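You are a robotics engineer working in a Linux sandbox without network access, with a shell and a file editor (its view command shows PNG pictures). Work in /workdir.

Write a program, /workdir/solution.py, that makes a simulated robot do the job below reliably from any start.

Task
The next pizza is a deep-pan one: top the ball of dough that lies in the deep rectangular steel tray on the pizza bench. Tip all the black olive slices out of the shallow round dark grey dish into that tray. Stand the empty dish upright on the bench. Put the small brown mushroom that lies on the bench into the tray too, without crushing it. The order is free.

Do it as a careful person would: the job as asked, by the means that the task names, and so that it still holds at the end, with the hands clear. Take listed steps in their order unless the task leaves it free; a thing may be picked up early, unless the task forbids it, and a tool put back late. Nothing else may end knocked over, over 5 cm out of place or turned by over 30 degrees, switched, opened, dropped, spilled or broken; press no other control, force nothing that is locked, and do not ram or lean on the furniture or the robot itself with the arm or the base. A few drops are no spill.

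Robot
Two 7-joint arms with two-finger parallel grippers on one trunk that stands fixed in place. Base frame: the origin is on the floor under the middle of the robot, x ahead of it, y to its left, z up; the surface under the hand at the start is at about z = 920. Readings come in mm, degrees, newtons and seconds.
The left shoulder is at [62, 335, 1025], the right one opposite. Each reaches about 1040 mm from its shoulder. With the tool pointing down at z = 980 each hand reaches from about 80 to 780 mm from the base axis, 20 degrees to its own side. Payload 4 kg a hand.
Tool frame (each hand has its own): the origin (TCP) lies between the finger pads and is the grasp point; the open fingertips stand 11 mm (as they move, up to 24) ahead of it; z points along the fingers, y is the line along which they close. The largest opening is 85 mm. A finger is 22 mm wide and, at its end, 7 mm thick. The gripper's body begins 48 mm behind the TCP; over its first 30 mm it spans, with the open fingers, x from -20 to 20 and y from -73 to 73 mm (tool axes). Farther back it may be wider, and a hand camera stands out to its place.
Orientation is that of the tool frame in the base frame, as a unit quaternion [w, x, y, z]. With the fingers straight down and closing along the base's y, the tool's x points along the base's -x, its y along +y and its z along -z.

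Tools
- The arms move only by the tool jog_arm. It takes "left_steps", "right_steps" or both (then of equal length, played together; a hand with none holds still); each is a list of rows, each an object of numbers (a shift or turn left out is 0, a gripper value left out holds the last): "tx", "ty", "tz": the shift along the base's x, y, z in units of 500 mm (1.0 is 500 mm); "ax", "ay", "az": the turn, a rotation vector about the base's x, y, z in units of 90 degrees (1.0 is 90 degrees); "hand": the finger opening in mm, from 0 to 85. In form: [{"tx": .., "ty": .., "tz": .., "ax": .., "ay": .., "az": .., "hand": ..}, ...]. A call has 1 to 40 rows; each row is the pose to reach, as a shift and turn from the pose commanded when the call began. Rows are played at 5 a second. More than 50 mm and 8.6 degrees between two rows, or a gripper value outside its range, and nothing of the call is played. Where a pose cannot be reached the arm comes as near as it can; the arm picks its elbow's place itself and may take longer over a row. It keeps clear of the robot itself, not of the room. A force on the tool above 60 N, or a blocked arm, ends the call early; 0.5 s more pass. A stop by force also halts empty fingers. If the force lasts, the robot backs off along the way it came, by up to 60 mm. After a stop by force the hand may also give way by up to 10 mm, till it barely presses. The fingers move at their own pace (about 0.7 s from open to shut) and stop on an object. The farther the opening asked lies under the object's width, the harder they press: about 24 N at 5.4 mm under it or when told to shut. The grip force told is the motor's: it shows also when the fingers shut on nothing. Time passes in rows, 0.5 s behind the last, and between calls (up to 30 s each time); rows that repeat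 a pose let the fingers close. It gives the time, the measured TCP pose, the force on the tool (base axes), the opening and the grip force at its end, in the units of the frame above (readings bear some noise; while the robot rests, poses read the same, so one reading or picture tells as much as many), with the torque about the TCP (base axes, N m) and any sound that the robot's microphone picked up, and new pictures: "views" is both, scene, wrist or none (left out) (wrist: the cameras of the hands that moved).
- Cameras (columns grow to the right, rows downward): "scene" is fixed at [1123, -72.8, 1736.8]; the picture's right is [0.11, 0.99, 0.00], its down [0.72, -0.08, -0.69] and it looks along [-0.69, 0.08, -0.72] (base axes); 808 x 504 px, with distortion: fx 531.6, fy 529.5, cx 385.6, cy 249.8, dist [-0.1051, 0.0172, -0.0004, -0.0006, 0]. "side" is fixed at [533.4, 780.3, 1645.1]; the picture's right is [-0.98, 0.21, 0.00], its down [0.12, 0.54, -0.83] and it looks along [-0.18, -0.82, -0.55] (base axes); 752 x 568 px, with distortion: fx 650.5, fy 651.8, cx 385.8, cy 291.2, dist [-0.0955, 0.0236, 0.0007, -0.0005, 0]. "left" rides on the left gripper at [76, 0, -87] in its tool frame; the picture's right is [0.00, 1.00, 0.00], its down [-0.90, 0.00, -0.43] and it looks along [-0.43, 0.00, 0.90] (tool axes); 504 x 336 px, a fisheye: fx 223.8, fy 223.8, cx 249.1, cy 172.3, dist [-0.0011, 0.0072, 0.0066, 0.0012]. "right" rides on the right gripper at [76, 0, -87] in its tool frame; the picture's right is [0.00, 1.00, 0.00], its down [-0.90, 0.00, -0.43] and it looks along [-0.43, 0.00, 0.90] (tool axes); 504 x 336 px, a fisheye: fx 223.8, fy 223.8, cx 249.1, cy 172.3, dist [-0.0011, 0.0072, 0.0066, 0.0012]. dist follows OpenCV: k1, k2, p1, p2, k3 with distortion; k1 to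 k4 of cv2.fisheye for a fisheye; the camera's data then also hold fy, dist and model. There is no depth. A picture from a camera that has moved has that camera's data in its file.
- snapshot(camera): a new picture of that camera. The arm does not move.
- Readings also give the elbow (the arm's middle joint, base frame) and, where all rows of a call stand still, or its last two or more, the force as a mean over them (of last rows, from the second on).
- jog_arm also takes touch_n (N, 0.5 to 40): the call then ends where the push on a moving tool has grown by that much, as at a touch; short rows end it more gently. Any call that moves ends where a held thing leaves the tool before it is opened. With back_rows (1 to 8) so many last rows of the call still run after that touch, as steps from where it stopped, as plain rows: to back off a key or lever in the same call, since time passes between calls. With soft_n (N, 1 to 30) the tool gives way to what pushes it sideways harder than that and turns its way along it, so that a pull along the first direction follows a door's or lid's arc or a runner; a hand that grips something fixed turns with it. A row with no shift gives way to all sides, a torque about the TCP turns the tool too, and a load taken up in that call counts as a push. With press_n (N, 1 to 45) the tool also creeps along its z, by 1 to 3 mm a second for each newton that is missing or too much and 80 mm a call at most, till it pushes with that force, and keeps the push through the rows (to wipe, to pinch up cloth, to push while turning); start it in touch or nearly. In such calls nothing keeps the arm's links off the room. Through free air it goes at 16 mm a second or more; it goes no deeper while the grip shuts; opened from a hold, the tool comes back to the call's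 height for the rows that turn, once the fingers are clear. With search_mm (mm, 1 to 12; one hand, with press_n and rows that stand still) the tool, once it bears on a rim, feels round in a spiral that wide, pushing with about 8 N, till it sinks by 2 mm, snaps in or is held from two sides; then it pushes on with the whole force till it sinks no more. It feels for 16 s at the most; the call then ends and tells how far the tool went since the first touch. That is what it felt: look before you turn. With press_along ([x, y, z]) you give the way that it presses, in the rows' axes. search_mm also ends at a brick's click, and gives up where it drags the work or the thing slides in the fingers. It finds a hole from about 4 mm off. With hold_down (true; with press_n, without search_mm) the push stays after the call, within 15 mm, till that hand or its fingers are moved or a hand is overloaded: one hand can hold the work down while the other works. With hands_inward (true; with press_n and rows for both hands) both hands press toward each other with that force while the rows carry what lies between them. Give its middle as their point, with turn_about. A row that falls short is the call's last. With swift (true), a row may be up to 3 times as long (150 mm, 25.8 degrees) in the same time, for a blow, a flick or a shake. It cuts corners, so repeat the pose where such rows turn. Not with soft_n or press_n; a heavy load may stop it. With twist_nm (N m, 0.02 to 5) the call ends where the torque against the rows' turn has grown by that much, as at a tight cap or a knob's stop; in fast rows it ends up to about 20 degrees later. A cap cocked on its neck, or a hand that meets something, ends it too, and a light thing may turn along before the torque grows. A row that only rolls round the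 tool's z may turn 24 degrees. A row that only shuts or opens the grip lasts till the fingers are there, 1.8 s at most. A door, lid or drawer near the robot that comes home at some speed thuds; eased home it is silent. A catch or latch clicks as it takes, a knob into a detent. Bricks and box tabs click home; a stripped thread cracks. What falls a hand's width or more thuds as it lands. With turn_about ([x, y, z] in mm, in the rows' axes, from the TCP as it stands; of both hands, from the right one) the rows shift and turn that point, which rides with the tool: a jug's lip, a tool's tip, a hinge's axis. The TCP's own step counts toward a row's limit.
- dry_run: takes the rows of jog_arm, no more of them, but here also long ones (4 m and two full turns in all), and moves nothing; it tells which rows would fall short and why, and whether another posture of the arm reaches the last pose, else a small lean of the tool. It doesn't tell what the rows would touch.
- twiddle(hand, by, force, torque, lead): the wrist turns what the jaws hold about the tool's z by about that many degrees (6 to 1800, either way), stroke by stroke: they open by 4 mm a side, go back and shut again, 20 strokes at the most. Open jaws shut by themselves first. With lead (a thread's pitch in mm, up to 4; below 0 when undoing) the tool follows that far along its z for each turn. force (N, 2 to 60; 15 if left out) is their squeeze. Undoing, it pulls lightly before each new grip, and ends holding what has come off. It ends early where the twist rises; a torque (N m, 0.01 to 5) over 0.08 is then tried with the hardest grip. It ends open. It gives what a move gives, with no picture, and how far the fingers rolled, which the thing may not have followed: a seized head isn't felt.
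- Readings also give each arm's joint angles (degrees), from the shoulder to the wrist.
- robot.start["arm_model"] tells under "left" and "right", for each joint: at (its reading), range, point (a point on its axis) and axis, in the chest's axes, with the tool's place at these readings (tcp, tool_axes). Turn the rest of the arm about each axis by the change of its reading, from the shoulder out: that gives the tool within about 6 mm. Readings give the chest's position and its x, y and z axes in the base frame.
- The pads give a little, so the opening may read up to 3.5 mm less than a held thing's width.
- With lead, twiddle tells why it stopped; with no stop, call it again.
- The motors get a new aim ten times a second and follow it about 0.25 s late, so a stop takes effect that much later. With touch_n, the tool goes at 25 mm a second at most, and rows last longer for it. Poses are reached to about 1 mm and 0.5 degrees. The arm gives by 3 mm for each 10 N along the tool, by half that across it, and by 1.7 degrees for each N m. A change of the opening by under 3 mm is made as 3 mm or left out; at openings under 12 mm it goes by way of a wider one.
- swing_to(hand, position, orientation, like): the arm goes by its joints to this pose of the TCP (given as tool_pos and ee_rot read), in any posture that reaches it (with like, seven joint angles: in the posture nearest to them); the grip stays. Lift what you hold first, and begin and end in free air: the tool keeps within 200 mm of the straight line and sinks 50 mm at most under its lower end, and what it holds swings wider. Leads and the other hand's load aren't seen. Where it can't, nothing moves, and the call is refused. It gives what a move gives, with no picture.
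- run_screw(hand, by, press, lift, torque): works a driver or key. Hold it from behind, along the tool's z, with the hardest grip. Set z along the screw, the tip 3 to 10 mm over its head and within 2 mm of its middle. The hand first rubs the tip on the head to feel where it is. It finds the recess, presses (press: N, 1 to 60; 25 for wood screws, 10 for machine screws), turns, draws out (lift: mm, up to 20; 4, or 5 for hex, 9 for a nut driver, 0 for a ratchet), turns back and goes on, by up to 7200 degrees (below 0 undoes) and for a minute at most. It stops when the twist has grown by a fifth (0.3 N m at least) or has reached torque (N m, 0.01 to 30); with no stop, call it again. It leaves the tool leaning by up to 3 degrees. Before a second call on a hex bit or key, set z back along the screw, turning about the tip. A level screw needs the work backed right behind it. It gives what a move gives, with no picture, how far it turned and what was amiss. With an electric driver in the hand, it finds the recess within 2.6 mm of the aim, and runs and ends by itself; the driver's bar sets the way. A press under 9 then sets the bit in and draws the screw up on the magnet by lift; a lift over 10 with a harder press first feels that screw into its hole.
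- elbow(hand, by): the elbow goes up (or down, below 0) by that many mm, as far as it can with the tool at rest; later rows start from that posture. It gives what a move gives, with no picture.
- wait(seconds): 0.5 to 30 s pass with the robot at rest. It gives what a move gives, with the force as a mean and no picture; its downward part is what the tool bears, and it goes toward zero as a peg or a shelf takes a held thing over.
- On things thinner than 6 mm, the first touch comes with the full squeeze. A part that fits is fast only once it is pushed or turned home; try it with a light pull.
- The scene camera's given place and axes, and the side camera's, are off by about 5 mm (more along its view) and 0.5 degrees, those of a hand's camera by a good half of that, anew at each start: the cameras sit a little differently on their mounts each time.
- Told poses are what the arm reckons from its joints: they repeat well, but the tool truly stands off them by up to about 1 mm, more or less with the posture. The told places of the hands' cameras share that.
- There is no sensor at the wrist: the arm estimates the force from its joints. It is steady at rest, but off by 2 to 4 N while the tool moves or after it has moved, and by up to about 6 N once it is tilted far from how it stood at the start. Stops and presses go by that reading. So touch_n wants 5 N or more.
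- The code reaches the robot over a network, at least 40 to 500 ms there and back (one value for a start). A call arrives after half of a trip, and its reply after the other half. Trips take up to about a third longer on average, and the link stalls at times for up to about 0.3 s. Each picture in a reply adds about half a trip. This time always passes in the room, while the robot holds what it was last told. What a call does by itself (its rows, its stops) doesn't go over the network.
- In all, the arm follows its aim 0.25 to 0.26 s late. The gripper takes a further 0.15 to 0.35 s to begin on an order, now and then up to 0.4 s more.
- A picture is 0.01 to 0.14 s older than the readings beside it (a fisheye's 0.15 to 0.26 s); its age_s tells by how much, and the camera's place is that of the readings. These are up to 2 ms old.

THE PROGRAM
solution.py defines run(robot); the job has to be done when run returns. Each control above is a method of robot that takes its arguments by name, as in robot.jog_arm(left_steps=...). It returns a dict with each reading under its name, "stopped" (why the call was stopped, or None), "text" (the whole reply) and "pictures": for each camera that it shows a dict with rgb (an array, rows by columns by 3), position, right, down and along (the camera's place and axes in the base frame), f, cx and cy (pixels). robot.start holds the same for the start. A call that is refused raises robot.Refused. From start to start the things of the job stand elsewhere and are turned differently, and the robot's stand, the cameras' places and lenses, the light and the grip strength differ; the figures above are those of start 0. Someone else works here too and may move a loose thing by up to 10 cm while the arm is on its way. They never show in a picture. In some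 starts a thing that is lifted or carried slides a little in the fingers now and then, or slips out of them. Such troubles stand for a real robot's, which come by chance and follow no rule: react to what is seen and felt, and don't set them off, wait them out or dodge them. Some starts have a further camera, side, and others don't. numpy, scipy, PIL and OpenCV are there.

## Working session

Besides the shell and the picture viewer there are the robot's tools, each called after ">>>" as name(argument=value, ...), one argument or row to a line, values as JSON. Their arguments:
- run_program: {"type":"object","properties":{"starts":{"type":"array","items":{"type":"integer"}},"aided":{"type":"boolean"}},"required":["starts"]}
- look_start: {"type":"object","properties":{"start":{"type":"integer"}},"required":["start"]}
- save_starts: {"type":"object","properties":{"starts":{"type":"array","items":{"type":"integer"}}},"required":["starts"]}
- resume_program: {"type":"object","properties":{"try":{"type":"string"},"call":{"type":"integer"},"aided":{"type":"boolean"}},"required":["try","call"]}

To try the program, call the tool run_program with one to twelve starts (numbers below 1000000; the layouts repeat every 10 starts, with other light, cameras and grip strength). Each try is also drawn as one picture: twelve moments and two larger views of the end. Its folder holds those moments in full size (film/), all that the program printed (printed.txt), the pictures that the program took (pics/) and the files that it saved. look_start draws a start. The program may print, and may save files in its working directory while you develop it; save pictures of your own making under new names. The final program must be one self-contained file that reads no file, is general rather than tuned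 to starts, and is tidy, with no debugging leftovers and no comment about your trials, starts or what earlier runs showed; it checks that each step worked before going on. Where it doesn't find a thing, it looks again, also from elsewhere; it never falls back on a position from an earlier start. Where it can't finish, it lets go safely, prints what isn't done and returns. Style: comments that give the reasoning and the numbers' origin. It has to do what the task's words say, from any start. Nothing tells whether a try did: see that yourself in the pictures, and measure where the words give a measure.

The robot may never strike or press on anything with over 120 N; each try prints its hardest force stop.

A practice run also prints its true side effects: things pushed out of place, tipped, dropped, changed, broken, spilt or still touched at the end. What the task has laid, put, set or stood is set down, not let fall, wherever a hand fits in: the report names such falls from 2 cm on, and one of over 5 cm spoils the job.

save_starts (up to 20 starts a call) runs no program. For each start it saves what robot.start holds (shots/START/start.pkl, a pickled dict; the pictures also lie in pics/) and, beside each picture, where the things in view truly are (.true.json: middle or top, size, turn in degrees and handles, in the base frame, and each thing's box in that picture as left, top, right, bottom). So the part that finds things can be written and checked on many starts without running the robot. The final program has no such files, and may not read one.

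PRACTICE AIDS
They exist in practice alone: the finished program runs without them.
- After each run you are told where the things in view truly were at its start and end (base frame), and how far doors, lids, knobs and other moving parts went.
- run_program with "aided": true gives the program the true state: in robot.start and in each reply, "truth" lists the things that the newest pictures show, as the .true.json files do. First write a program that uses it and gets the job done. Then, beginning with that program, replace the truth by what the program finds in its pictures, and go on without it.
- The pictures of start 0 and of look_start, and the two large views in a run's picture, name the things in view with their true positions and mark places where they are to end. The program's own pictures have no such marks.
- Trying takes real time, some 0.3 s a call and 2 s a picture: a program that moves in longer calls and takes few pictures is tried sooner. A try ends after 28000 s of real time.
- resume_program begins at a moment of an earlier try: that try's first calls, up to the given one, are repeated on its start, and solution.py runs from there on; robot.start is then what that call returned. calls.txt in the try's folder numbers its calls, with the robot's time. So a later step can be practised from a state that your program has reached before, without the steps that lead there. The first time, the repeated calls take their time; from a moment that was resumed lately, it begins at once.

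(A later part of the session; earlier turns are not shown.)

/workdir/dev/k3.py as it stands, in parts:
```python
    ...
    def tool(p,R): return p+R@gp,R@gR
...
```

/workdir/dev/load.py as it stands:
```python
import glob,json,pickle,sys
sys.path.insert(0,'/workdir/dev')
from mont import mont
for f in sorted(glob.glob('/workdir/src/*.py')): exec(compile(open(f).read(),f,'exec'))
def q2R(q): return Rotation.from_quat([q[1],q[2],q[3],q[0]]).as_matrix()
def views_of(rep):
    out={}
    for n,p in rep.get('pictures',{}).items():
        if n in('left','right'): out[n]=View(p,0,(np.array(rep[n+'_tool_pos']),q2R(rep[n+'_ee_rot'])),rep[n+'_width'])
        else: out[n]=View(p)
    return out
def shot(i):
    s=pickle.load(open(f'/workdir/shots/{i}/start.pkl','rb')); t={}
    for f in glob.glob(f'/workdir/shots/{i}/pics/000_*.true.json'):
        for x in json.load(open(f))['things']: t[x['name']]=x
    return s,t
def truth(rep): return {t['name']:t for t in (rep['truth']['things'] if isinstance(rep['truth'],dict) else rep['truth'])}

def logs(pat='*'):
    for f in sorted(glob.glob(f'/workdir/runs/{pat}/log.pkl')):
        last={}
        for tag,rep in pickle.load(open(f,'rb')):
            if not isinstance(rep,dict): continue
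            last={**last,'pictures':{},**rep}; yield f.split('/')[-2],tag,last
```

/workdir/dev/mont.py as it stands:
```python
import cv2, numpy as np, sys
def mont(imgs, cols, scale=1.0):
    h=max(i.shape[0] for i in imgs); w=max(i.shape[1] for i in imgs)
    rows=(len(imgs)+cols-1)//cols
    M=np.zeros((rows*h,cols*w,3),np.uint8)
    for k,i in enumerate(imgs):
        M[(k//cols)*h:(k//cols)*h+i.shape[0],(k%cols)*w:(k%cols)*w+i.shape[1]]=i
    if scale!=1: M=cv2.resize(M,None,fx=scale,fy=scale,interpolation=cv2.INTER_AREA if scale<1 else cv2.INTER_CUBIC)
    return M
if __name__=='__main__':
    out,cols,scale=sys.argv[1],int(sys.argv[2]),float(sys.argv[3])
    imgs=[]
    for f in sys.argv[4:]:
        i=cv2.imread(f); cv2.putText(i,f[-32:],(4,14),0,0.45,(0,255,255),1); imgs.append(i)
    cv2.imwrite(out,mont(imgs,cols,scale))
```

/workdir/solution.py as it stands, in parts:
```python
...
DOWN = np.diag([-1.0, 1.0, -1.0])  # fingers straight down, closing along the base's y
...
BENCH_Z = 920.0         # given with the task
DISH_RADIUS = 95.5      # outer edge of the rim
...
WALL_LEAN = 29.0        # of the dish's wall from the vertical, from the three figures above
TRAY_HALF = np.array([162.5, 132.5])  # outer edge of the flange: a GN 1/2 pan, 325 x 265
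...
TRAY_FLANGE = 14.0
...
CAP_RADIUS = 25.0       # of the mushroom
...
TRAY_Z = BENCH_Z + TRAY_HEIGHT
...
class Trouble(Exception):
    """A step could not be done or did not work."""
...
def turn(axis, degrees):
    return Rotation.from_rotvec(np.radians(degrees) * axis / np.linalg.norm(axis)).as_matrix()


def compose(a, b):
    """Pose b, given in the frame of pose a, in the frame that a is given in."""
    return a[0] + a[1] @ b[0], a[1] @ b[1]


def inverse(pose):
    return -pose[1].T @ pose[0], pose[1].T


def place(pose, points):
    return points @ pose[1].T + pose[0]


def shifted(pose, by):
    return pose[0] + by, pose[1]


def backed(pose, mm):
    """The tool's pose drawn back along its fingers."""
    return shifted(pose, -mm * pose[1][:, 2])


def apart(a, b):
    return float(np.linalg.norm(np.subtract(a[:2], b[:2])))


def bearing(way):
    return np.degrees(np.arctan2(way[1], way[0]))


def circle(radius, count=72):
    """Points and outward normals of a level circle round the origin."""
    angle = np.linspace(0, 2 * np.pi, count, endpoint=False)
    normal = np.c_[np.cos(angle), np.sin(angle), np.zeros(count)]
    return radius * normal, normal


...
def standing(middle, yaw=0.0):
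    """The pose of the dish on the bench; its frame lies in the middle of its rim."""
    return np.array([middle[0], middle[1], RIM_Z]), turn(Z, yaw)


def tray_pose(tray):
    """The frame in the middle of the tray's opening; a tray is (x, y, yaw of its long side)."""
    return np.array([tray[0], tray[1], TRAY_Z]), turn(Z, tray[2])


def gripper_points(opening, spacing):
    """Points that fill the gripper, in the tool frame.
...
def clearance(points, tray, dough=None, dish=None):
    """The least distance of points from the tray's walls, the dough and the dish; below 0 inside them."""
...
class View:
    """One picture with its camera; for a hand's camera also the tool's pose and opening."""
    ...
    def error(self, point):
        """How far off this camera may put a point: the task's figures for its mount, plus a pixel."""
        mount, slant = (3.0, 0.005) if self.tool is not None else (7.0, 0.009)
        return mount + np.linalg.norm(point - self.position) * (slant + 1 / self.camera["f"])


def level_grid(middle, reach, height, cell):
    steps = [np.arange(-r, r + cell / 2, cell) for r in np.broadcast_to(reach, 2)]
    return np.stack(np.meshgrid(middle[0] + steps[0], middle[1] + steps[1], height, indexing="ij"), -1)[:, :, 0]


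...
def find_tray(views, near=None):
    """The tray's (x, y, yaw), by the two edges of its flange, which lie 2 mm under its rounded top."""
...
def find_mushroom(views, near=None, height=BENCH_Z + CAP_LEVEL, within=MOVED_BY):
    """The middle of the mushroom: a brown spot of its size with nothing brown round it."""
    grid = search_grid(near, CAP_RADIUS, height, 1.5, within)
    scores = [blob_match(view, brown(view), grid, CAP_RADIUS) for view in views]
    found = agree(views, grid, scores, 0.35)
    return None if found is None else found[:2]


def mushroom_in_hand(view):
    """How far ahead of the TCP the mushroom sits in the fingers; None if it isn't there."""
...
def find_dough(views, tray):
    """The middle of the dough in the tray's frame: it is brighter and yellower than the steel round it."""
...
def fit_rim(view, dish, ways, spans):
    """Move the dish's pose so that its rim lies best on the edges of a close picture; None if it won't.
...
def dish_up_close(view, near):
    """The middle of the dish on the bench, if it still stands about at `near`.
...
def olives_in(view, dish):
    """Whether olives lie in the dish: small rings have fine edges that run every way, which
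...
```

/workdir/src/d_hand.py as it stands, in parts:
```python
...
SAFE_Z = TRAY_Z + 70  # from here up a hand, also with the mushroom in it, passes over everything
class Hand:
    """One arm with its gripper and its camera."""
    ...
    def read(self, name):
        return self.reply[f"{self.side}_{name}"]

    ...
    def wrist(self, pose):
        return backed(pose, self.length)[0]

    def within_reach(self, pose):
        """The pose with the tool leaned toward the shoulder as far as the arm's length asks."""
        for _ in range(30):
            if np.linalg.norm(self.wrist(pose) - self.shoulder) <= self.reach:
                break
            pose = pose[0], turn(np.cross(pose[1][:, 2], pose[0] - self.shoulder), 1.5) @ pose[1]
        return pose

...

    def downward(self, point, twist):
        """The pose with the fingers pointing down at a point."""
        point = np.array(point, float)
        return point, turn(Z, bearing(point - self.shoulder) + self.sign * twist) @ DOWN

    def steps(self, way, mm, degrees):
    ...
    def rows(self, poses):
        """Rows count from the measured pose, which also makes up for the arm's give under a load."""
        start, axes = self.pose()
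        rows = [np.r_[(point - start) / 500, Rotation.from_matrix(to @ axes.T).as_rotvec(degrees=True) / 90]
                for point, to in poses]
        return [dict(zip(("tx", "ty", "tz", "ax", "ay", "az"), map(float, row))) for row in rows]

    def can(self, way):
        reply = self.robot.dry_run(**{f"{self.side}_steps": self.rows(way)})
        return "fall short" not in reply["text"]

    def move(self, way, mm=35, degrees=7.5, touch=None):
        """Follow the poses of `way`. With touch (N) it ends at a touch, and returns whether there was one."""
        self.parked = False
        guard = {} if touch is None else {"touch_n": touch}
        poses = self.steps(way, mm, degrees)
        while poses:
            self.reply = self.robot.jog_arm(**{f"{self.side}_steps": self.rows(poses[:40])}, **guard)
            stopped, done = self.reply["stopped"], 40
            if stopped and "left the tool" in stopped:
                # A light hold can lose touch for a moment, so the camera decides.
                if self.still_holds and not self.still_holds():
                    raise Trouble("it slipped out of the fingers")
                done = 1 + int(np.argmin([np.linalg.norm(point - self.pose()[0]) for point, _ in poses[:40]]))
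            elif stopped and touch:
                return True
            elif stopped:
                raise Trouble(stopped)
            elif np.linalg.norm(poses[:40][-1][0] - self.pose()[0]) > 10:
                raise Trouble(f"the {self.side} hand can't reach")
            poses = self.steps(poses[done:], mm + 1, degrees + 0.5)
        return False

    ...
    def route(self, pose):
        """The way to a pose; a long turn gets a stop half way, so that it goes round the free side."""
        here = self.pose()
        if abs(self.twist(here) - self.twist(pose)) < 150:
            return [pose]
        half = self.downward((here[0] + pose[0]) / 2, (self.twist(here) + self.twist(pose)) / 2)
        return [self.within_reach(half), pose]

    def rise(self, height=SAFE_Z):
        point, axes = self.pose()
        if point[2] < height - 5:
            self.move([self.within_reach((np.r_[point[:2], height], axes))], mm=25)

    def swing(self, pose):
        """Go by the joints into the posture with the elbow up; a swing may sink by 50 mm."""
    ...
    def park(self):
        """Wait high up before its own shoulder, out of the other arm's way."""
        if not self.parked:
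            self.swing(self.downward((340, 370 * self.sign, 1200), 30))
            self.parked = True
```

```bash
cd /workdir; python3 - <<'EOF'
s=open('src/d_hand.py').read()
s=s.replace('''        while poses:
            self.reply = self.robot.jog_arm(**{f"{self.side}_steps": self.rows(poses[:40])}, **guard)
            stopped, done = self.reply["stopped"], 40
''','''        while poses:
            part = poses[:22]  # so that a call's rotation vectors stay under half a turn
            self.reply = self.robot.jog_arm(**{f"{self.side}_steps": self.rows(part)}, **guard)
            stopped, done = self.reply["stopped"], len(part)
''').replace("for point, _ in poses[:40]]))","for point, _ in part]))").replace("poses[:40][-1][0]","part[-1][0]")
s=s.replace('''    def downward(self, point, twist):
        """The pose with the fingers pointing down at a point."""
        point = np.array(point, float)
        return point, turn(Z, bearing(point - self.shoulder) + self.sign * twist) @ DOWN
''','''    def downward(self, point, twist, lean=0):
        """The pose with the fingers pointing down at a point, leaned about the line along which they close."""
        point = np.array(point, float)
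        yaw = bearing(point - self.shoulder) + self.sign * twist
        return self.within_reach((point, turn(Z, yaw) @ DOWN @ turn(Y, lean)))
''').replace('''        half = self.downward((here[0] + pose[0]) / 2, (self.twist(here) + self.twist(pose)) / 2)
        return [self.within_reach(half), pose]
''','''        return [self.downward((here[0] + pose[0]) / 2, (self.twist(here) + self.twist(pose)) / 2), pose]
''')
open('src/d_hand.py','w').write(s)
EOF
cat > src/e_plan.py <<'EOF'


# ---------------------------------------------------------------- where the hands go

PINCH_Z = BENCH_Z + 32  # the cap's widest part then lies on the pads, 15 mm above the fingertips
PINCH_OPENING = 72.0    # 11 mm of play on each side of the cap
WALL_OPENING = 26.0     # 10 mm of play on each side of the dish's wall; the lower finger still clears the bench
TWISTS = np.arange(30, 331, 10)


def plan_pinch(hand, mushroom, tray, dish):
    """The grasp on the mushroom that keeps the hand, and its camera's sight, clear of tray and dish."""
    points = np.vstack([gripper_points(PINCH_OPENING, 12), np.linspace((76, 0, -87), (CAP_RADIUS, 0, 0), 12)])
    options = []
    for twist, lean in itertools.product(TWISTS, (0, -15, 15, -30, 30)):
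        pose = hand.downward(np.r_[mushroom, PINCH_Z], twist, lean)
        room = clearance(place(pose, points), tray, dish=dish)
        options.append((min(room, 18) - abs(lean) / 3 - abs(twist - 90) / 100, room, pose))
    _, room, pose = max(options, key=lambda option: option[0])
    if room < 2:
        raise Trouble("no hand fits round the mushroom")
    return pose


def plan_spot(hand, tray, dough, height):
    """The pose in the tray that leaves most room round hand and mushroom, with little turning to get there."""
    cap = circle(CAP_RADIUS, 12)[0] - 15 * Z
    points = np.vstack([gripper_points(2 * CAP_RADIUS + 14, 16), cap * [1, 1, -1]])
    now = hand.twist(hand.pose())
    options = []
    for spot in place(tray_pose(tray), level_grid((0, 0), (108, 72), height - TRAY_Z, 12).reshape(-1, 3)):
        if clearance(spot + cap, tray, dough) > 12:
            for twist in TWISTS[::2]:
                pose = hand.downward(spot, twist)
                room = clearance(place(pose, points), tray, dough)
                options.append((min(room, 25) - abs(twist - now) / 60 - apart(spot, hand.shoulder) / 40, room, pose))
    _, room, pose = max(options, key=lambda option: option[0], default=(0, 0, None))
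    if room < 5:
        raise Trouble("there is no room for the mushroom in the tray")
    return pose


def wall_grip(hand):
    """The tool's pose on the dish's wall, in the dish's frame, whose x points to the pouring lip.

    The fingers lie along the wall, 35 mm deep. They hold it 140 degrees from the lip: out of the
    olives' way, with the weight hanging nearly along them while it pours, and the camera on top."""
    out = turn(Z, 140 * hand.sign) @ X
    up = np.sin(np.radians(WALL_LEAN)) * out + np.cos(np.radians(WALL_LEAN)) * Z
    camera = hand.sign * np.cross(Z, out)
    return (DISH_RADIUS - 2) * out - 11 * up, np.c_[camera, np.cross(camera, up), -up]


def tipped(hand, tray, tilt):
    """The dish's pose over the tray at this tilt.

    It pours toward the arm's own side, which the wrist can follow well past the upright. The lip
    stays 25 mm short of the middle, as the olives fly on, and sinks to just above the flange as
    soon as the dish's bottom has risen clear of it."""
    heading = turn(Z, hand.sign * np.interp(tilt, (20, 60, 120), (40, 60, 75)))
    lip = np.r_[tray[:2], TRAY_Z + np.interp(tilt, (20, 45, 65), (64, 26, 8))] - 25 * heading[:, 0]
    axes = heading @ turn(Y, tilt)
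    return lip - DISH_RADIUS * axes[:, 0], axes


CARRY = TRAY_Z + 30 - BENCH_Z  # the lift that takes the dish's bottom 30 mm over the flange


def plan_wall_grasp(hand, dish, tray):
    """A grasp on the robot's side of the dish from which the arm can do the whole pour."""
    grip = wall_grip(hand)
    for yaw in (40, 55, 25, 70, 10):
        grasp = compose(standing(dish, hand.sign * yaw), grip)
        folded = np.linalg.norm(hand.wrist(grasp) - hand.shoulder) < 275  # the elbow's stop is at 243
        if folded or clearance(place(grasp, gripper_points(WALL_OPENING, 12)), tray) < 10:
            continue
        pour = [compose(tipped(hand, tray, tilt), grip) for tilt in (20, 45, 65, 90, 125)]
        if hand.can(hand.route(shifted(grasp, CARRY * Z)) + [grasp, shifted(grasp, CARRY * Z)] + pour):
            return grasp
    return None
EOF
cat > src/f_job.py <<'EOF'


# ---------------------------------------------------------------- the job

FINDERS = {"tray": find_tray, "dish": find_dish, "mushroom": find_mushroom}


class Job:
    def __init__(self, robot):
        self.robot = robot
        self.left, self.right = self.hands = Hand(robot, "left"), Hand(robot, "right")
        self.fixed = {name: np.zeros(3) for name in robot.start["pictures"] if name not in ("left", "right")}
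        self.at = {}       # where each thing was last seen
        self.dough = None  # in the tray's frame
        self.held = None   # the dish's pose in the frame of the tool that holds it

    # -------- looking

    def views(self):
        """New pictures from the fixed cameras and from the hands that are over the bench."""
        return ([View(self.robot.snapshot(camera=name)["pictures"][name], offset)
                 for name, offset in self.fixed.items()] + [hand.view() for hand in self.hands if not hand.parked])

    def outlooks(self):
        """The present pictures, and then more, with an empty hand over other parts of the bench."""
        yield self.views()
        for (x, y), hand in itertools.product(((430, 200), (560, 300), (360, 420)), self.hands):
            if not hand.still_holds:
                hand.swing(hand.downward((x, y * hand.sign, 1180), 30))
                yield self.views()
                hand.park()

    def search(self, name):
        """Find a thing again: first round its last place, then anywhere, then from elsewhere."""
        for views in self.outlooks():
            for near in [self.at[name], None] if name in self.at else [None]:
                found = FINDERS[name](views, near)
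                if found is not None:
                    self.at[name] = found
                    return views
        raise Trouble(f"the {name} can't be found")

    def survey(self):
        """Find tray and dough, and line the fixed cameras up with the more exact ones on the hands."""
        views = self.search("tray")
        for name, view in zip(self.fixed, views):
            alone = find_tray([view], self.at["tray"])
            if alone is not None and apart(alone, self.at["tray"]) < 30:
                self.fixed[name][:2] = (self.at["tray"] - alone)[:2]
        for name in ("dish", "mushroom"):
            found = FINDERS[name](views)
            if found is not None:
                self.at[name] = found
        for views in itertools.chain([views], self.outlooks()):
            self.dough = find_dough(views, self.at["tray"])
            if self.dough is not None:
                return
        raise Trouble("no dough is seen in the tray")

    def where(self, name):
        if name not in self.at:
            self.search(name)
        return self.at[name]

    def close_in(self, hand, name, plan, look):
        """Go through the poses that plan() gives, looking at the thing from each and following it.

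        The last pose is held till a look confirms the one before. If the thing turns out to have
        been moved, the hand rises, it is searched for and the plan is made anew."""
        for _ in range(4):
            first = self.where(name)
            for other in self.hands:
                if other is not hand:
                    other.park()
            stages = plan()
            hand.rise()
            for count, stage in enumerate(stages + stages[-1:] * 2, 1):
                before = self.at[name]
                hand.move(hand.route(shifted(stage, np.r_[(before - first)[:2], 0])), mm=30)
                seen = look(before)
                if seen is None or apart(seen, before) > 13:  # thrice the cameras' usual error
                    break
                self.at[name] = seen
                if count >= len(stages) and apart(seen, before) < 5:
                    return shifted(stage, np.r_[(seen - first)[:2], 0])
            hand.rise()
            self.search(name)
        raise Trouble(f"the {name} is never where it was just seen")

    # -------- the mushroom

    def move_mushroom(self):
        hand = self.left if self.where("mushroom")[1] > self.at["tray"][1] - 100 else self.right
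        hand.grip(PINCH_OPENING)

        def plan():
            grasp = plan_pinch(hand, self.at["mushroom"], self.at["tray"], self.at.get("dish"))
            return [hand.within_reach(backed(grasp, mm)) for mm in (150, 100, 65, 35)]

        def look(near):
            return find_mushroom([hand.view()], near, within=40)

        grasp = backed(self.close_in(hand, "mushroom", plan, look), -35)
        try:
            if hand.move([grasp], mm=5, touch=8):
                raise Trouble("the hand met something on its way down to the mushroom")
            seen = look(self.at["mushroom"])
            if seen is None or apart(seen, self.at["mushroom"]) > 13:
                raise Trouble("the mushroom was moved at the last moment")
            self.pinch(hand)
            self.lay_mushroom(hand, grasp)
        finally:
            if hand.still_holds and hand.still_holds():  # it couldn't be laid in the tray: put it back
                hand.rise()
                hand.move(hand.route(hand.within_reach(shifted(grasp, (SAFE_Z - PINCH_Z) * Z))))
                hand.move([grasp], mm=5, touch=8)
            hand.still_holds = None
            self.at["mushroom"] = hand.pose()[0][:2]
            hand.grip(2 * CAP_RADIUS + 14)
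            hand.rise(SAFE_Z + 30)

    @staticmethod
    def pinch(hand):
        """Shut on the cap just hard enough. It dents from 7 N on and pushes back by about 3 N a mm, so
        the opening goes down by 1 mm a time till 1 N shows; the jaws can't make such small steps
        directly, so each begins from wider."""
        for opening in np.arange(2 * CAP_RADIUS - 0.5, 38, -1):
            hand.grip(opening)
            if hand.read("finger_force") >= 1:
                return
            hand.grip(opening + 5)
        raise Trouble("the fingers found no mushroom")

    def lay_mushroom(self, hand, grasp):
        def depth():
            found = mushroom_in_hand(hand.view())
            if found is None:
                raise Trouble("the mushroom is not in the fingers")
            return found

        def plan():
            spot = plan_spot(hand, self.at["tray"], self.dough, PINCH_Z)
            return [hand.within_reach(shifted(spot, mm * Z)) for mm in (165, 120, 80)]

        gripped = depth()
        hand.still_holds = lambda: mushroom_in_hand(hand.view()) is not None
        hand.move([backed(grasp, 30)], mm=10)
        depth()
        hand.rise()
        depth()
        above = self.close_in(hand, "tray", plan, lambda near: find_tray(self.views(), near))
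        # The tray's floor lies 2 mm over the bench; what the mushroom has slid down is allowed for.
        height = PINCH_Z + 3 + np.clip(depth() - gripped, 0, 15)
        if hand.move([hand.downward(np.r_[above[0][:2], height], hand.twist(above))], mm=5, touch=8):
            raise Trouble("the hand met something in the tray")
        hand.still_holds = None

    def mushroom_is_in_tray(self):
        self.search("mushroom")
        spot = place(inverse(tray_pose(self.at["tray"])), np.r_[self.at["mushroom"], 0])
        return bool(np.all(np.abs(spot[:2]) < TRAY_HALF - TRAY_FLANGE))

    # -------- the dish

    def move_dish(self):
        dish = self.where("dish")
        for hand in self.hands:
            hand.park()
        hand = next((hand for hand in (self.right, self.left) if plan_wall_grasp(hand, dish, self.at["tray"])), None)
        if hand is None:
            raise Trouble("neither arm can take the dish and tip it")
        hand.grip(WALL_OPENING)

        def plan():
            grasp = plan_wall_grasp(hand, self.at["dish"], self.at["tray"])
            if grasp is None:
                raise Trouble(f"the {hand.side} arm can no longer take the dish")
            return [shifted(backed(grasp, 46), mm * Z) for mm in (110, 65, 30, 0)]  # ends 10 mm over the rim

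        grasp = backed(self.close_in(hand, "dish", plan, lambda near: dish_up_close(hand.view(), near)), -46)
        try:
            self.take_wall(hand, grasp)
            self.pour(hand)
        finally:
            if hand.still_holds and hand.still_holds():
                self.stand_dish(hand, compose(grasp, inverse(wall_grip(hand))))
            hand.still_holds = None
            hand.grip(WALL_OPENING - 4)
            hand.move([backed(hand.pose(), 50)], mm=12)
            hand.rise(SAFE_Z + 30)

    def take_wall(self, hand, grasp):
        """First shut on the bare top of the wall, which centres the dish. Then slide down the wall
        nearly shut, which pushes the olives aside instead of pinching one."""
        for back, opening in ((18, WALL_OPENING), (0, 13)):
            if hand.read("width") < opening - 3:
                hand.grip(opening)
            if hand.move([backed(grasp, back)], mm=5, touch=8):
                raise Trouble("a finger met something at the dish")
            hand.grip(0)
            if not 2 < hand.read("width") < 8.5:  # the wall is 5 mm thick
                raise Trouble(f"the fingers shut to {hand.read('width')} mm, so not on the dish's wall")
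        # The dish's pose is known now, so what the camera makes of it is the camera's own error.
        self.held = inverse(wall_grip(hand))
        hand.camera_offset = np.zeros(3)
        view = hand.view()
        seen = fit_rim(view, self.held, np.c_[view.axes @ view.tool[1], np.zeros((3, 3))], (10, 10, 18))
        if seen is None:
            raise Trouble("the dish doesn't lie in the fingers as it should")
        hand.camera_offset = self.held[0] - seen[0]
        hand.still_holds = lambda: hand.read("width") > 1

    def measure_dish(self, hand):
        """Between flat pads the wall can slide out along the fingers and pivot about their closing line."""
        if not hand.still_holds():
            raise Trouble("the dish slipped out of the fingers")
        view = hand.view()
        ways = np.array([[0, 0, 1, 0, 0, 0], [0, 0, 0, 0, 0.5, 0]])
        self.held = fit_rim(view, shifted(inverse(wall_grip(hand)), 10 * Z), ways, (14, 60)) or self.held
        return view

    def carry(self, hand, way, **how):
        """Move the dish through these poses of its own, however it lies in the fingers."""
        return hand.move([compose(pose, inverse(self.held)) for pose in way], **how)

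    def tilt(self, hand):
        return np.degrees(np.arccos(np.clip(compose(hand.pose(), self.held)[1][2, 2], -1, 1)))

    def tip_to(self, hand, tilt, degrees, lift=0):
        tilts = np.linspace(max(self.tilt(hand), 20), tilt, 2 + int(abs(tilt - self.tilt(hand)) / 10))
        self.carry(hand, [shifted(tipped(hand, self.at["tray"], t), lift * Z) for t in tilts], mm=22, degrees=degrees)

    def pour(self, hand):
        start = compose(hand.pose(), self.held)
        self.carry(hand, [shifted(start, 4 * Z), shifted(start, 12 * Z), shifted(start, CARRY * Z)], mm=20)
        # The olives begin to run at about 60 degrees; before each stage dish and tray are looked at again.
        for tilt, degrees in ((20, 4), (55, 5), (125, 3)):
            self.measure_dish(hand)
            self.search("tray")
            self.tip_to(hand, tilt, degrees)
        for _ in range(3):
            view = self.measure_dish(hand)
            if not olives_in(view, compose(view.tool, self.held)):
                return
            pose = tipped(hand, self.at["tray"], 125)
            self.carry(hand, [shifted(pose, 20 * Z), pose] * 3, mm=25)

    def stand_dish(self, hand, home):
        """Stand the dish back where it stood, level, and feel it land."""
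        if self.tilt(hand) > 25:
            self.tip_to(hand, 20, 6, lift=10)
            self.measure_dish(hand)
        self.carry(hand, [shifted(home, CARRY * Z)], mm=25, degrees=5)
        for height in (60, 20):
            self.measure_dish(hand)
            self.carry(hand, [shifted(home, height * Z)], mm=20, degrees=5)
        self.measure_dish(hand)
        if not self.carry(hand, [shifted(home, 12 * Z), shifted(home, -15 * Z)], mm=2.5, degrees=1.5, touch=6):
            raise Trouble("the dish met no bench")

    def dish_is_empty(self):
        hand = next((hand for hand in self.hands if not hand.parked), self.right)
        self.search("dish")
        # Looking from above the middle, which the fingers don't hide.
        hand.rise()
        over = hand.downward(np.r_[self.at["dish"], SAFE_Z + 30], hand.twist(hand.pose()))
        hand.move(hand.route(shifted(over, -50 * over[1][:, 0])))
        view = hand.view()
        seen = dish_up_close(view, self.at["dish"])
        if seen is None:
            raise Trouble("the dish doesn't stand upright")
        return not olives_in(view, standing(seen))

    # -------- the whole

    def insist(self, action, is_done):
        """Do a step, look whether it is done, and repeat it if not."""
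        for _ in range(4):
            try:
                action()
            except (Trouble, self.robot.Refused) as trouble:
                print("Broke off:", trouble)
            if is_done():
                return
        raise Trouble("four attempts failed")


def run(robot):
    job = Job(robot)
    steps = (("finding the tray with the dough", job.survey),
             ("putting the mushroom into the tray", lambda: job.insist(job.move_mushroom, job.mushroom_is_in_tray)),
             ("emptying the dish into the tray and standing it back",
              lambda: job.insist(job.move_dish, job.dish_is_empty)),
             ("taking the left hand away", job.left.park), ("taking the right hand away", job.right.park))
    for name, step in steps:
        try:
            step()
            print("Done:", name)
        except (Trouble, robot.Refused) as trouble:
            print(f"NOT done: {name}: {trouble}")
EOF
cat > dev/hook.py <<'EOF'


# ---- practice hook
import pickle as _pickle
_run = run
class _Spy:
    def __init__(s, robot): s._r = robot; s.log = []; s.start = robot.start; s.Refused = robot.Refused; s.t = 0
    def __getattr__(s, name):
        f = getattr(s._r, name)
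        def call(**kw):
            import sys
            fr = sys._getframe(1); tag = []
            while fr and fr.f_code.co_name not in ('run', 'insist'): tag.append(fr.f_code.co_name); fr = fr.f_back
            r = f(**kw); s.t = r.get('time_s', s.t)
            s.log.append(('/'.join(tag[::-1]), {**r, 'call': name, 'kw': kw}))
            if r.get('stopped'): print('   stop', s.t, '/'.join(tag[::-1]), r['stopped'][:110])
            return r
        return call
def run(robot):
    spy = _Spy(robot); spy.log.append(('start', dict(robot.start)))
    try: _run(spy)
    finally: _pickle.dump(spy.log, open('log.pkl', 'wb'))
EOF
cat > dev/build.sh <<'EOF'
#!/bin/bash
cd /workdir; cat src/*.py > solution.py; if [ "$1" = hook ]; then cat dev/hook.py >> solution.py; fi; python3 -c "import ast;ast.parse(open('/workdir/solution.py').read())"; wc -l solution.py
EOF
chmod +x dev/build.sh; dev/build.sh hook
cd dev; cat > t12.py <<'EOF'
from load import *
import time
class R: pass
for i in range(10):
    s,t=shot(i); r=R(); r.start=s; h=Hand(r,'left')
    m=np.array(t['mushroom']['centre'][:2]); T=np.r_[t['dough tray']['centre'][:2],90]; D=np.array(t['stoneware dish']['centre'][:2])
    t0=time.time(); g=plan_pinch(h,m,T,D); t1=time.time()
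    h.reply=dict(s,left_tool_pos=g[0],left_ee_rot=np.roll(Rotation.from_matrix(g[1]).as_quat(),1))
    dough=np.array([0,-25.]); p=plan_spot(h,T,dough,PINCH_Z)
    print(i,m,'twist',round(h.twist(g)),'z',g[1][:,2].round(2),'room',round(clearance(place(g,gripper_points(72,6)),T,dish=D),1),'| spot',(p[0][:2]-T[:2]).round(),round(h.twist(p)),p[1][:,2].round(2),round(clearance(place(p,gripper_points(64,6)),T,dough),1),round(t1-t0,2),round(time.time()-t1,2))
EOF
python3 t12.py
```

```text
929 solution.py
0 [316. 215.] twist 90 z [ 0.  0. -1.] room 146.3 | spot [-12. -84.] 129 [ 0.21 -0.16 -0.97] 15.9 0.06 0.5
1 [337. 120.] twist 90 z [ 0.  0. -1.] room 62.6 | spot [-24.  72.] 130 [ 0.  0. -1.] 16.3 0.06 0.37
2 [639. 264.] twist 250 z [ 0.  0. -1.] room 18.5 | spot [ 48. -84.] 307 [ 0.37 -0.21 -0.9 ] 16.3 0.07 0.55
3 [479.  99.] twist 47 z [ 0.25  0.05 -0.97] room 24.0 | spot [-24.  72.] 130 [ 0.  0. -1.] 17.1 0.06 0.38
4 [587. 264.] twist 250 z [ 0.  0. -1.] room 18.0 | spot [-12. -84.] 290 [ 0.13 -0.09 -0.99] 18.4 0.06 0.38
5 [481. 229.] twist 110 z [ 0.  0. -1.] room 18.1 | spot [-24.  72.] 130 [ 0.  0. -1.] 17.1 0.06 0.4
6 [420.  89.] twist 70 z [ 0.23  0.11 -0.97] room 20.8 | spot [-24.  72.] 130 [ 0.  0. -1.] 17.2 0.06 0.3
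7 [278. 220.] twist 90 z [ 0.  0. -1.] room 61.2 | spot [-24.  72.] 130 [ 0.  0. -1.] 17.2 0.06 0.29
8 [434. 214.] twist 90 z [ 0.  0. -1.] room 59.4 | spot [-12. -84.] 129 [ 0.21 -0.16 -0.97] 15.9 0.06 0.5
9 [667. 273.] twist 262 z [-0.03 -0.26 -0.97] room 21.8 | spot [-12. -84.] 290 [ 0.18 -0.1  -0.98] 18.7 0.08 0.47
```

```bash
cd /workdir; ls; ls runs; wc -l src/*; cat dev/build.sh; cat src/a_head.py src/b_vision.py
```

```text
dev
pics
runs
shots
solution.py
src
start0
v
002_start0
003_start9
004_start0
004_start1
004_start3
004_start5
005_start1
005_start3
006_start0
007_start11
007_start4
007_start8
008_start11
010_start2
010_start5
011_start0
  152 src/a_head.py
  101 src/b_vision.py
  144 src/c_find.py
  130 src/d_hand.py
   80 src/e_plan.py
  300 src/f_job.py
  907 total
#!/bin/bash
cd /workdir; cat src/*.py > solution.py; if [ "$1" = hook ]; then cat dev/hook.py >> solution.py; fi; python3 -c "import ast;ast.parse(open('/workdir/solution.py').read())"; wc -l solution.py
"""Top the deep-pan pizza: mushroom and olive slices into the tray, the empty dish back on the bench.

The mushroom goes first, so that it is set down on a clear floor and no finger presses on olives.
The dish is then pinched by its wall, tipped with its lip just inside the tray and stood back.
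Things may be moved, or slide in the fingers, at any time: so every approach goes in short
stages with a new look after each, and what is held is measured again before it is relied on.

Units are mm, degrees and newtons. A pose is a pair (place, rotation matrix) in the base frame.
"""
import itertools

import cv2
import numpy as np
from scipy import fft, ndimage, optimize
from scipy.spatial.transform import Rotation

X, Y, Z = np.eye(3)
DOWN = np.diag([-1.0, 1.0, -1.0])  # fingers straight down, closing along the base's y

# The things' sizes, measured in close pictures; heights count from the bench top.
BENCH_Z = 920.0         # given with the task
DISH_RADIUS = 95.5      # outer edge of the rim
DISH_HEIGHT = 45.0
DISH_FOOT = 68.0        # radius of the flat bottom
WALL_LEAN = 29.0        # of the dish's wall from the vertical, from the three figures above
TRAY_HALF = np.array([162.5, 132.5])  # outer edge of the flange: a GN 1/2 pan, 325 x 265
TRAY_CORNER = 35.0      # radius of that edge's corners
TRAY_FLANGE = 14.0
TRAY_DRAFT = 12.0       # the walls stand this much farther in at the floor than at the top
TRAY_HEIGHT = 100.0
DOUGH_RADIUS = 50.0
DOUGH_HEIGHT = 50.0
CAP_RADIUS = 25.0       # of the mushroom
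CAP_LEVEL = 27.0        # height of the middle of its cap
TRAY_Z = BENCH_Z + TRAY_HEIGHT
RIM_Z = BENCH_Z + DISH_HEIGHT
MOVED_BY = 130.0        # the task's 100 mm that a thing may be moved by, and room for error


class Trouble(Exception):
    """A step could not be done or did not work."""


# ---------------------------------------------------------------- geometry

def turn(axis, degrees):
    return Rotation.from_rotvec(np.radians(degrees) * axis / np.linalg.norm(axis)).as_matrix()


def compose(a, b):
    """Pose b, given in the frame of pose a, in the frame that a is given in."""
    return a[0] + a[1] @ b[0], a[1] @ b[1]


def inverse(pose):
    return -pose[1].T @ pose[0], pose[1].T


def place(pose, points):
    return points @ pose[1].T + pose[0]


def shifted(pose, by):
    return pose[0] + by, pose[1]


def backed(pose, mm):
    """The tool's pose drawn back along its fingers."""
    return shifted(pose, -mm * pose[1][:, 2])


def apart(a, b):
    return float(np.linalg.norm(np.subtract(a[:2], b[:2])))


def bearing(way):
    return np.degrees(np.arctan2(way[1], way[0]))


def circle(radius, count=72):
    """Points and outward normals of a level circle round the origin."""
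    angle = np.linspace(0, 2 * np.pi, count, endpoint=False)
    normal = np.c_[np.cos(angle), np.sin(angle), np.zeros(count)]
    return radius * normal, normal


def flange():
    """Points and outward normals along both edges of the tray's flange, in the tray's frame."""
    core = np.r_[TRAY_HALF - TRAY_CORNER, 0]
    feet, normals = [], []
    for axis, side in itertools.product((0, 1), (-1, 1)):
        normal, along = side * np.eye(3)[axis], np.eye(3)[1 - axis]
        for step in np.linspace(-1, 1, int(core[1 - axis] / 2)):
            feet.append((normal + step * along) * core)
            normals.append(normal)
    for normal in circle(1, 36)[1] @ turn(Z, 5).T:
        feet.append(np.sign(normal) * core)
        normals.append(normal)
    feet, normals = np.array(feet), np.array(normals)
    return (np.vstack([feet + TRAY_CORNER * normals, feet + (TRAY_CORNER - TRAY_FLANGE) * normals]),
            np.vstack([normals, normals]))


def standing(middle, yaw=0.0):
    """The pose of the dish on the bench; its frame lies in the middle of its rim."""
    return np.array([middle[0], middle[1], RIM_Z]), turn(Z, yaw)


def tray_pose(tray):
    """The frame in the middle of the tray's opening; a tray is (x, y, yaw of its long side)."""
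    return np.array([tray[0], tray[1], TRAY_Z]), turn(Z, tray[2])


def gripper_points(opening, spacing):
    """Points that fill the gripper, in the tool frame.

    The fingers' and the body's figures are the task's; the rest was read off pictures of the hand."""
    half = opening / 2
    tip = 24 - 13 * (opening / 85) ** 2  # the fingertips swing forward as they shut
    knuckle = 58 + 15 * opening / 85
    # One half of the hand as blocks, each from a front face to a rear face: (x from, x to, y from, y to, z).
    blocks = [((-11, 11, half, half + 7, tip), (-11, 11, half, half + 14, tip - 38)),
              ((-14, 14, half, half + 20, tip - 38), (-20, 20, 0.7 * half, knuckle, -48)),
              ((-20, 20, 0.7 * half, knuckle, -48), (-20, 20, 0, knuckle, -62)),
              ((-20, 20, 0, knuckle, -62), (-20, 20, 0, knuckle, -78)),
              ((-38, 38, 0, knuckle, -78), (-38, 75, 0, 45, -165)),
              ((-60, 95, 0, 22, -78), (-60, 95, 0, 22, -130))]

    def spread(a, b):
        return np.linspace(a, b, 2 + int(np.abs(np.subtract(a, b)).max() / spacing))

    points = np.vstack([np.stack(np.meshgrid(spread(x0, x1), spread(y0, y1), z), axis=-1).reshape(-1, 3)
                        for block in blocks for x0, x1, y0, y1, z in spread(*block)])
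    return np.vstack([points, points * [1, -1, 1]])


def outside(*gaps):
    """The distance from a body, given the distances from each of the faces that bound it."""
    gaps = np.array(gaps)
    return np.linalg.norm(np.maximum(gaps, 0), axis=0) + np.minimum(gaps.max(axis=0), 0)


def clearance(points, tray, dough=None, dish=None):
    """The least distance of points from the tray's walls, the dough and the dish; below 0 inside them."""
    x, y, z = place(inverse(tray_pose(tray)), points).T
    edge = outside(np.abs(x) - TRAY_HALF[0] + TRAY_CORNER, np.abs(y) - TRAY_HALF[1] + TRAY_CORNER) - TRAY_CORNER
    gaps = [outside(np.maximum(edge, TRAY_DRAFT * z / TRAY_HEIGHT - TRAY_FLANGE - edge), z)]
    if dough is not None:
        gaps.append(outside(np.hypot(x - dough[0], y - dough[1]) - DOUGH_RADIUS, z + TRAY_HEIGHT - DOUGH_HEIGHT))
    if dish is not None:
        gaps.append(outside(np.linalg.norm(points[:, :2] - dish, axis=1) - DISH_RADIUS, points[:, 2] - RIM_Z))
    return float(np.min(gaps))


# ---------------------------------------------------------------- pictures

EDGE = 0.03  # the step in log brightness per pixel that counts as half an edge; grain stays under it


class View:
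    """One picture with its camera; for a hand's camera also the tool's pose and opening."""

    def __init__(self, picture, offset=0.0, tool=None, opening=None):
        self.camera, self.tool = picture, tool
        self.position = np.array(picture["position"], float) + offset
        self.axes = np.array([picture["right"], picture["down"], picture["along"]], float)
        # In the logarithm a step counts alike in light and shade; the 20 tames the grain in black.
        colour = np.log(cv2.GaussianBlur(picture["rgb"].astype(np.float32), (0, 0), 0.7) + 20)
        self.grey = colour.mean(axis=2)
        self.slope = np.dstack(np.gradient(self.grey)[::-1])
        self.free = np.ones(self.grey.shape, np.uint8)
        if tool is not None:
            # Left out: the black beyond the fisheye's round picture, and the hand's own fingers.
            rows, columns = np.indices(self.grey.shape)
            self.free[np.hypot(columns - picture["cx"], rows - picture["cy"]) > 0.5 * self.grey.shape[1]] = 0
            fingers = gripper_points(opening, 2.5)
            pixels = self.project(place(tool, fingers[fingers[:, 2] > -78])).astype(int)
            self.free[tuple(np.clip(pixels[:, ::-1], 0, np.subtract(self.free.shape, 1)).T)] = 0
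            self.free = cv2.erode(self.free, np.ones((9, 9), np.uint8))
        # Most of the room is steel and stone: the lit half gives the camera's exposure and colour cast.
        lit = (self.free > 0) & (self.grey >= np.median(self.grey[self.free > 0]))
        red, green, blue = np.moveaxis(colour, -1, 0)
        self.grey, self.warmth, self.green = (
            a - np.median(a[lit]) for a in (self.grey, red - blue, green - (red + blue) / 2))

    def project(self, points):
        """Pixels of points in the base frame; far outside the picture for what lies beside the lens."""
        camera = self.camera
        x, y, z = np.moveaxis((points - self.position) @ self.axes.T, -1, 0)
        k = list(camera.get("dist", [])) + [0] * 5
        radius = np.hypot(x, y) + 1e-9
        angle = np.arctan2(radius, z)
        if camera.get("model") == "fisheye":
            angle = np.minimum(angle, 1.5)
            scale = angle * np.polyval([k[3], k[2], k[1], k[0], 1], angle ** 2) / radius
            u, v = x * scale, y * scale
        else:
            scale = np.tan(np.minimum(angle, 0.95)) / radius  # beyond that the lens model folds back
            x, y = x * scale, y * scale
            r2 = x * x + y * y
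            scale = np.polyval([k[4], k[1], k[0], 1], r2)
            u = x * scale + 2 * k[2] * x * y + k[3] * (r2 + 2 * x * x)
            v = y * scale + 2 * k[3] * x * y + k[2] * (r2 + 2 * y * y)
        return np.stack([camera["cx"] + camera["f"] * u,
                         camera["cy"] + camera.get("fy", camera["f"]) * v], axis=-1).astype(np.float32)

    def sample(self, image, pixels):
        """The image's values at a list or a grid of pixels, and whether the room is seen there."""
        if pixels.ndim == 2:
            return tuple(a[0] for a in self.sample(image, pixels[None]))
        return (cv2.remap(image, pixels, None, cv2.INTER_LINEAR, borderMode=cv2.BORDER_REPLICATE),
                cv2.remap(self.free, pixels, None, cv2.INTER_NEAREST) > 0)

    def error(self, point):
        """How far off this camera may put a point: the task's figures for its mount, plus a pixel."""
        mount, slant = (3.0, 0.005) if self.tool is not None else (7.0, 0.009)
        return mount + np.linalg.norm(point - self.position) * (slant + 1 / self.camera["f"])


def level_grid(middle, reach, height, cell):
    steps = [np.arange(-r, r + cell / 2, cell) for r in np.broadcast_to(reach, 2)]
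    return np.stack(np.meshgrid(middle[0] + steps[0], middle[1] + steps[1], height, indexing="ij"), -1)[:, :, 0]


def outline_match(view, grid, outline, yaws):
    """For each yaw and cell: the share of an outline laid there that falls on edges running along it.

    Edges count by their direction alone, since steel is now lighter and now darker than what is
    behind it. A direction is kept as a complex number of twice its angle, which drops its sign."""
    cell = grid[1, 0, 0] - grid[0, 0, 0]
    pixels = view.project(grid)
    slope, seen = view.sample(view.slope, pixels)
    by_x, by_y = ((slope * step).sum(axis=2) for step in np.gradient(pixels, axis=(0, 1)))
    strength = (slope ** 2).sum(axis=2)
    field = seen * strength / (strength + EDGE ** 2) * np.exp(2j * np.arctan2(by_y, by_x))
    shape = [fft.next_fast_len(n) for n in field.shape]
    spectrum = fft.fft2(ndimage.gaussian_filter(field, 0.7).astype(np.complex64), shape)
    for yaw in yaws:
        points, normals = (a @ turn(Z, yaw).T for a in outline)
        stencil = np.zeros(shape, np.complex64)
        np.add.at(stencil, tuple(np.rint(points[:, :2] / cell).astype(int).T), (normals @ [1, 1j, 0]) ** 2)
        yield fft.ifft2(spectrum * fft.fft2(stencil).conj()).real[:len(field), :field.shape[1]] / len(points)


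def ring_mean(values, seen, grid, inner, outer):
    """Round each cell, the mean of what is seen between two radii; it fades where little is seen."""
    cell = grid[1, 0, 0] - grid[0, 0, 0]
    steps = cell * np.arange(-int(outer / cell), int(outer / cell) + 1)
    radius = np.hypot(*np.meshgrid(steps, steps))
    ring = ((inner <= radius) & (radius <= outer)).astype(np.float32)
    total, share = (cv2.filter2D(a.astype(np.float32), -1, ring / ring.sum(), borderType=cv2.BORDER_CONSTANT)
                    for a in (values * seen, seen))
    return total / np.maximum(share, 0.6)
```

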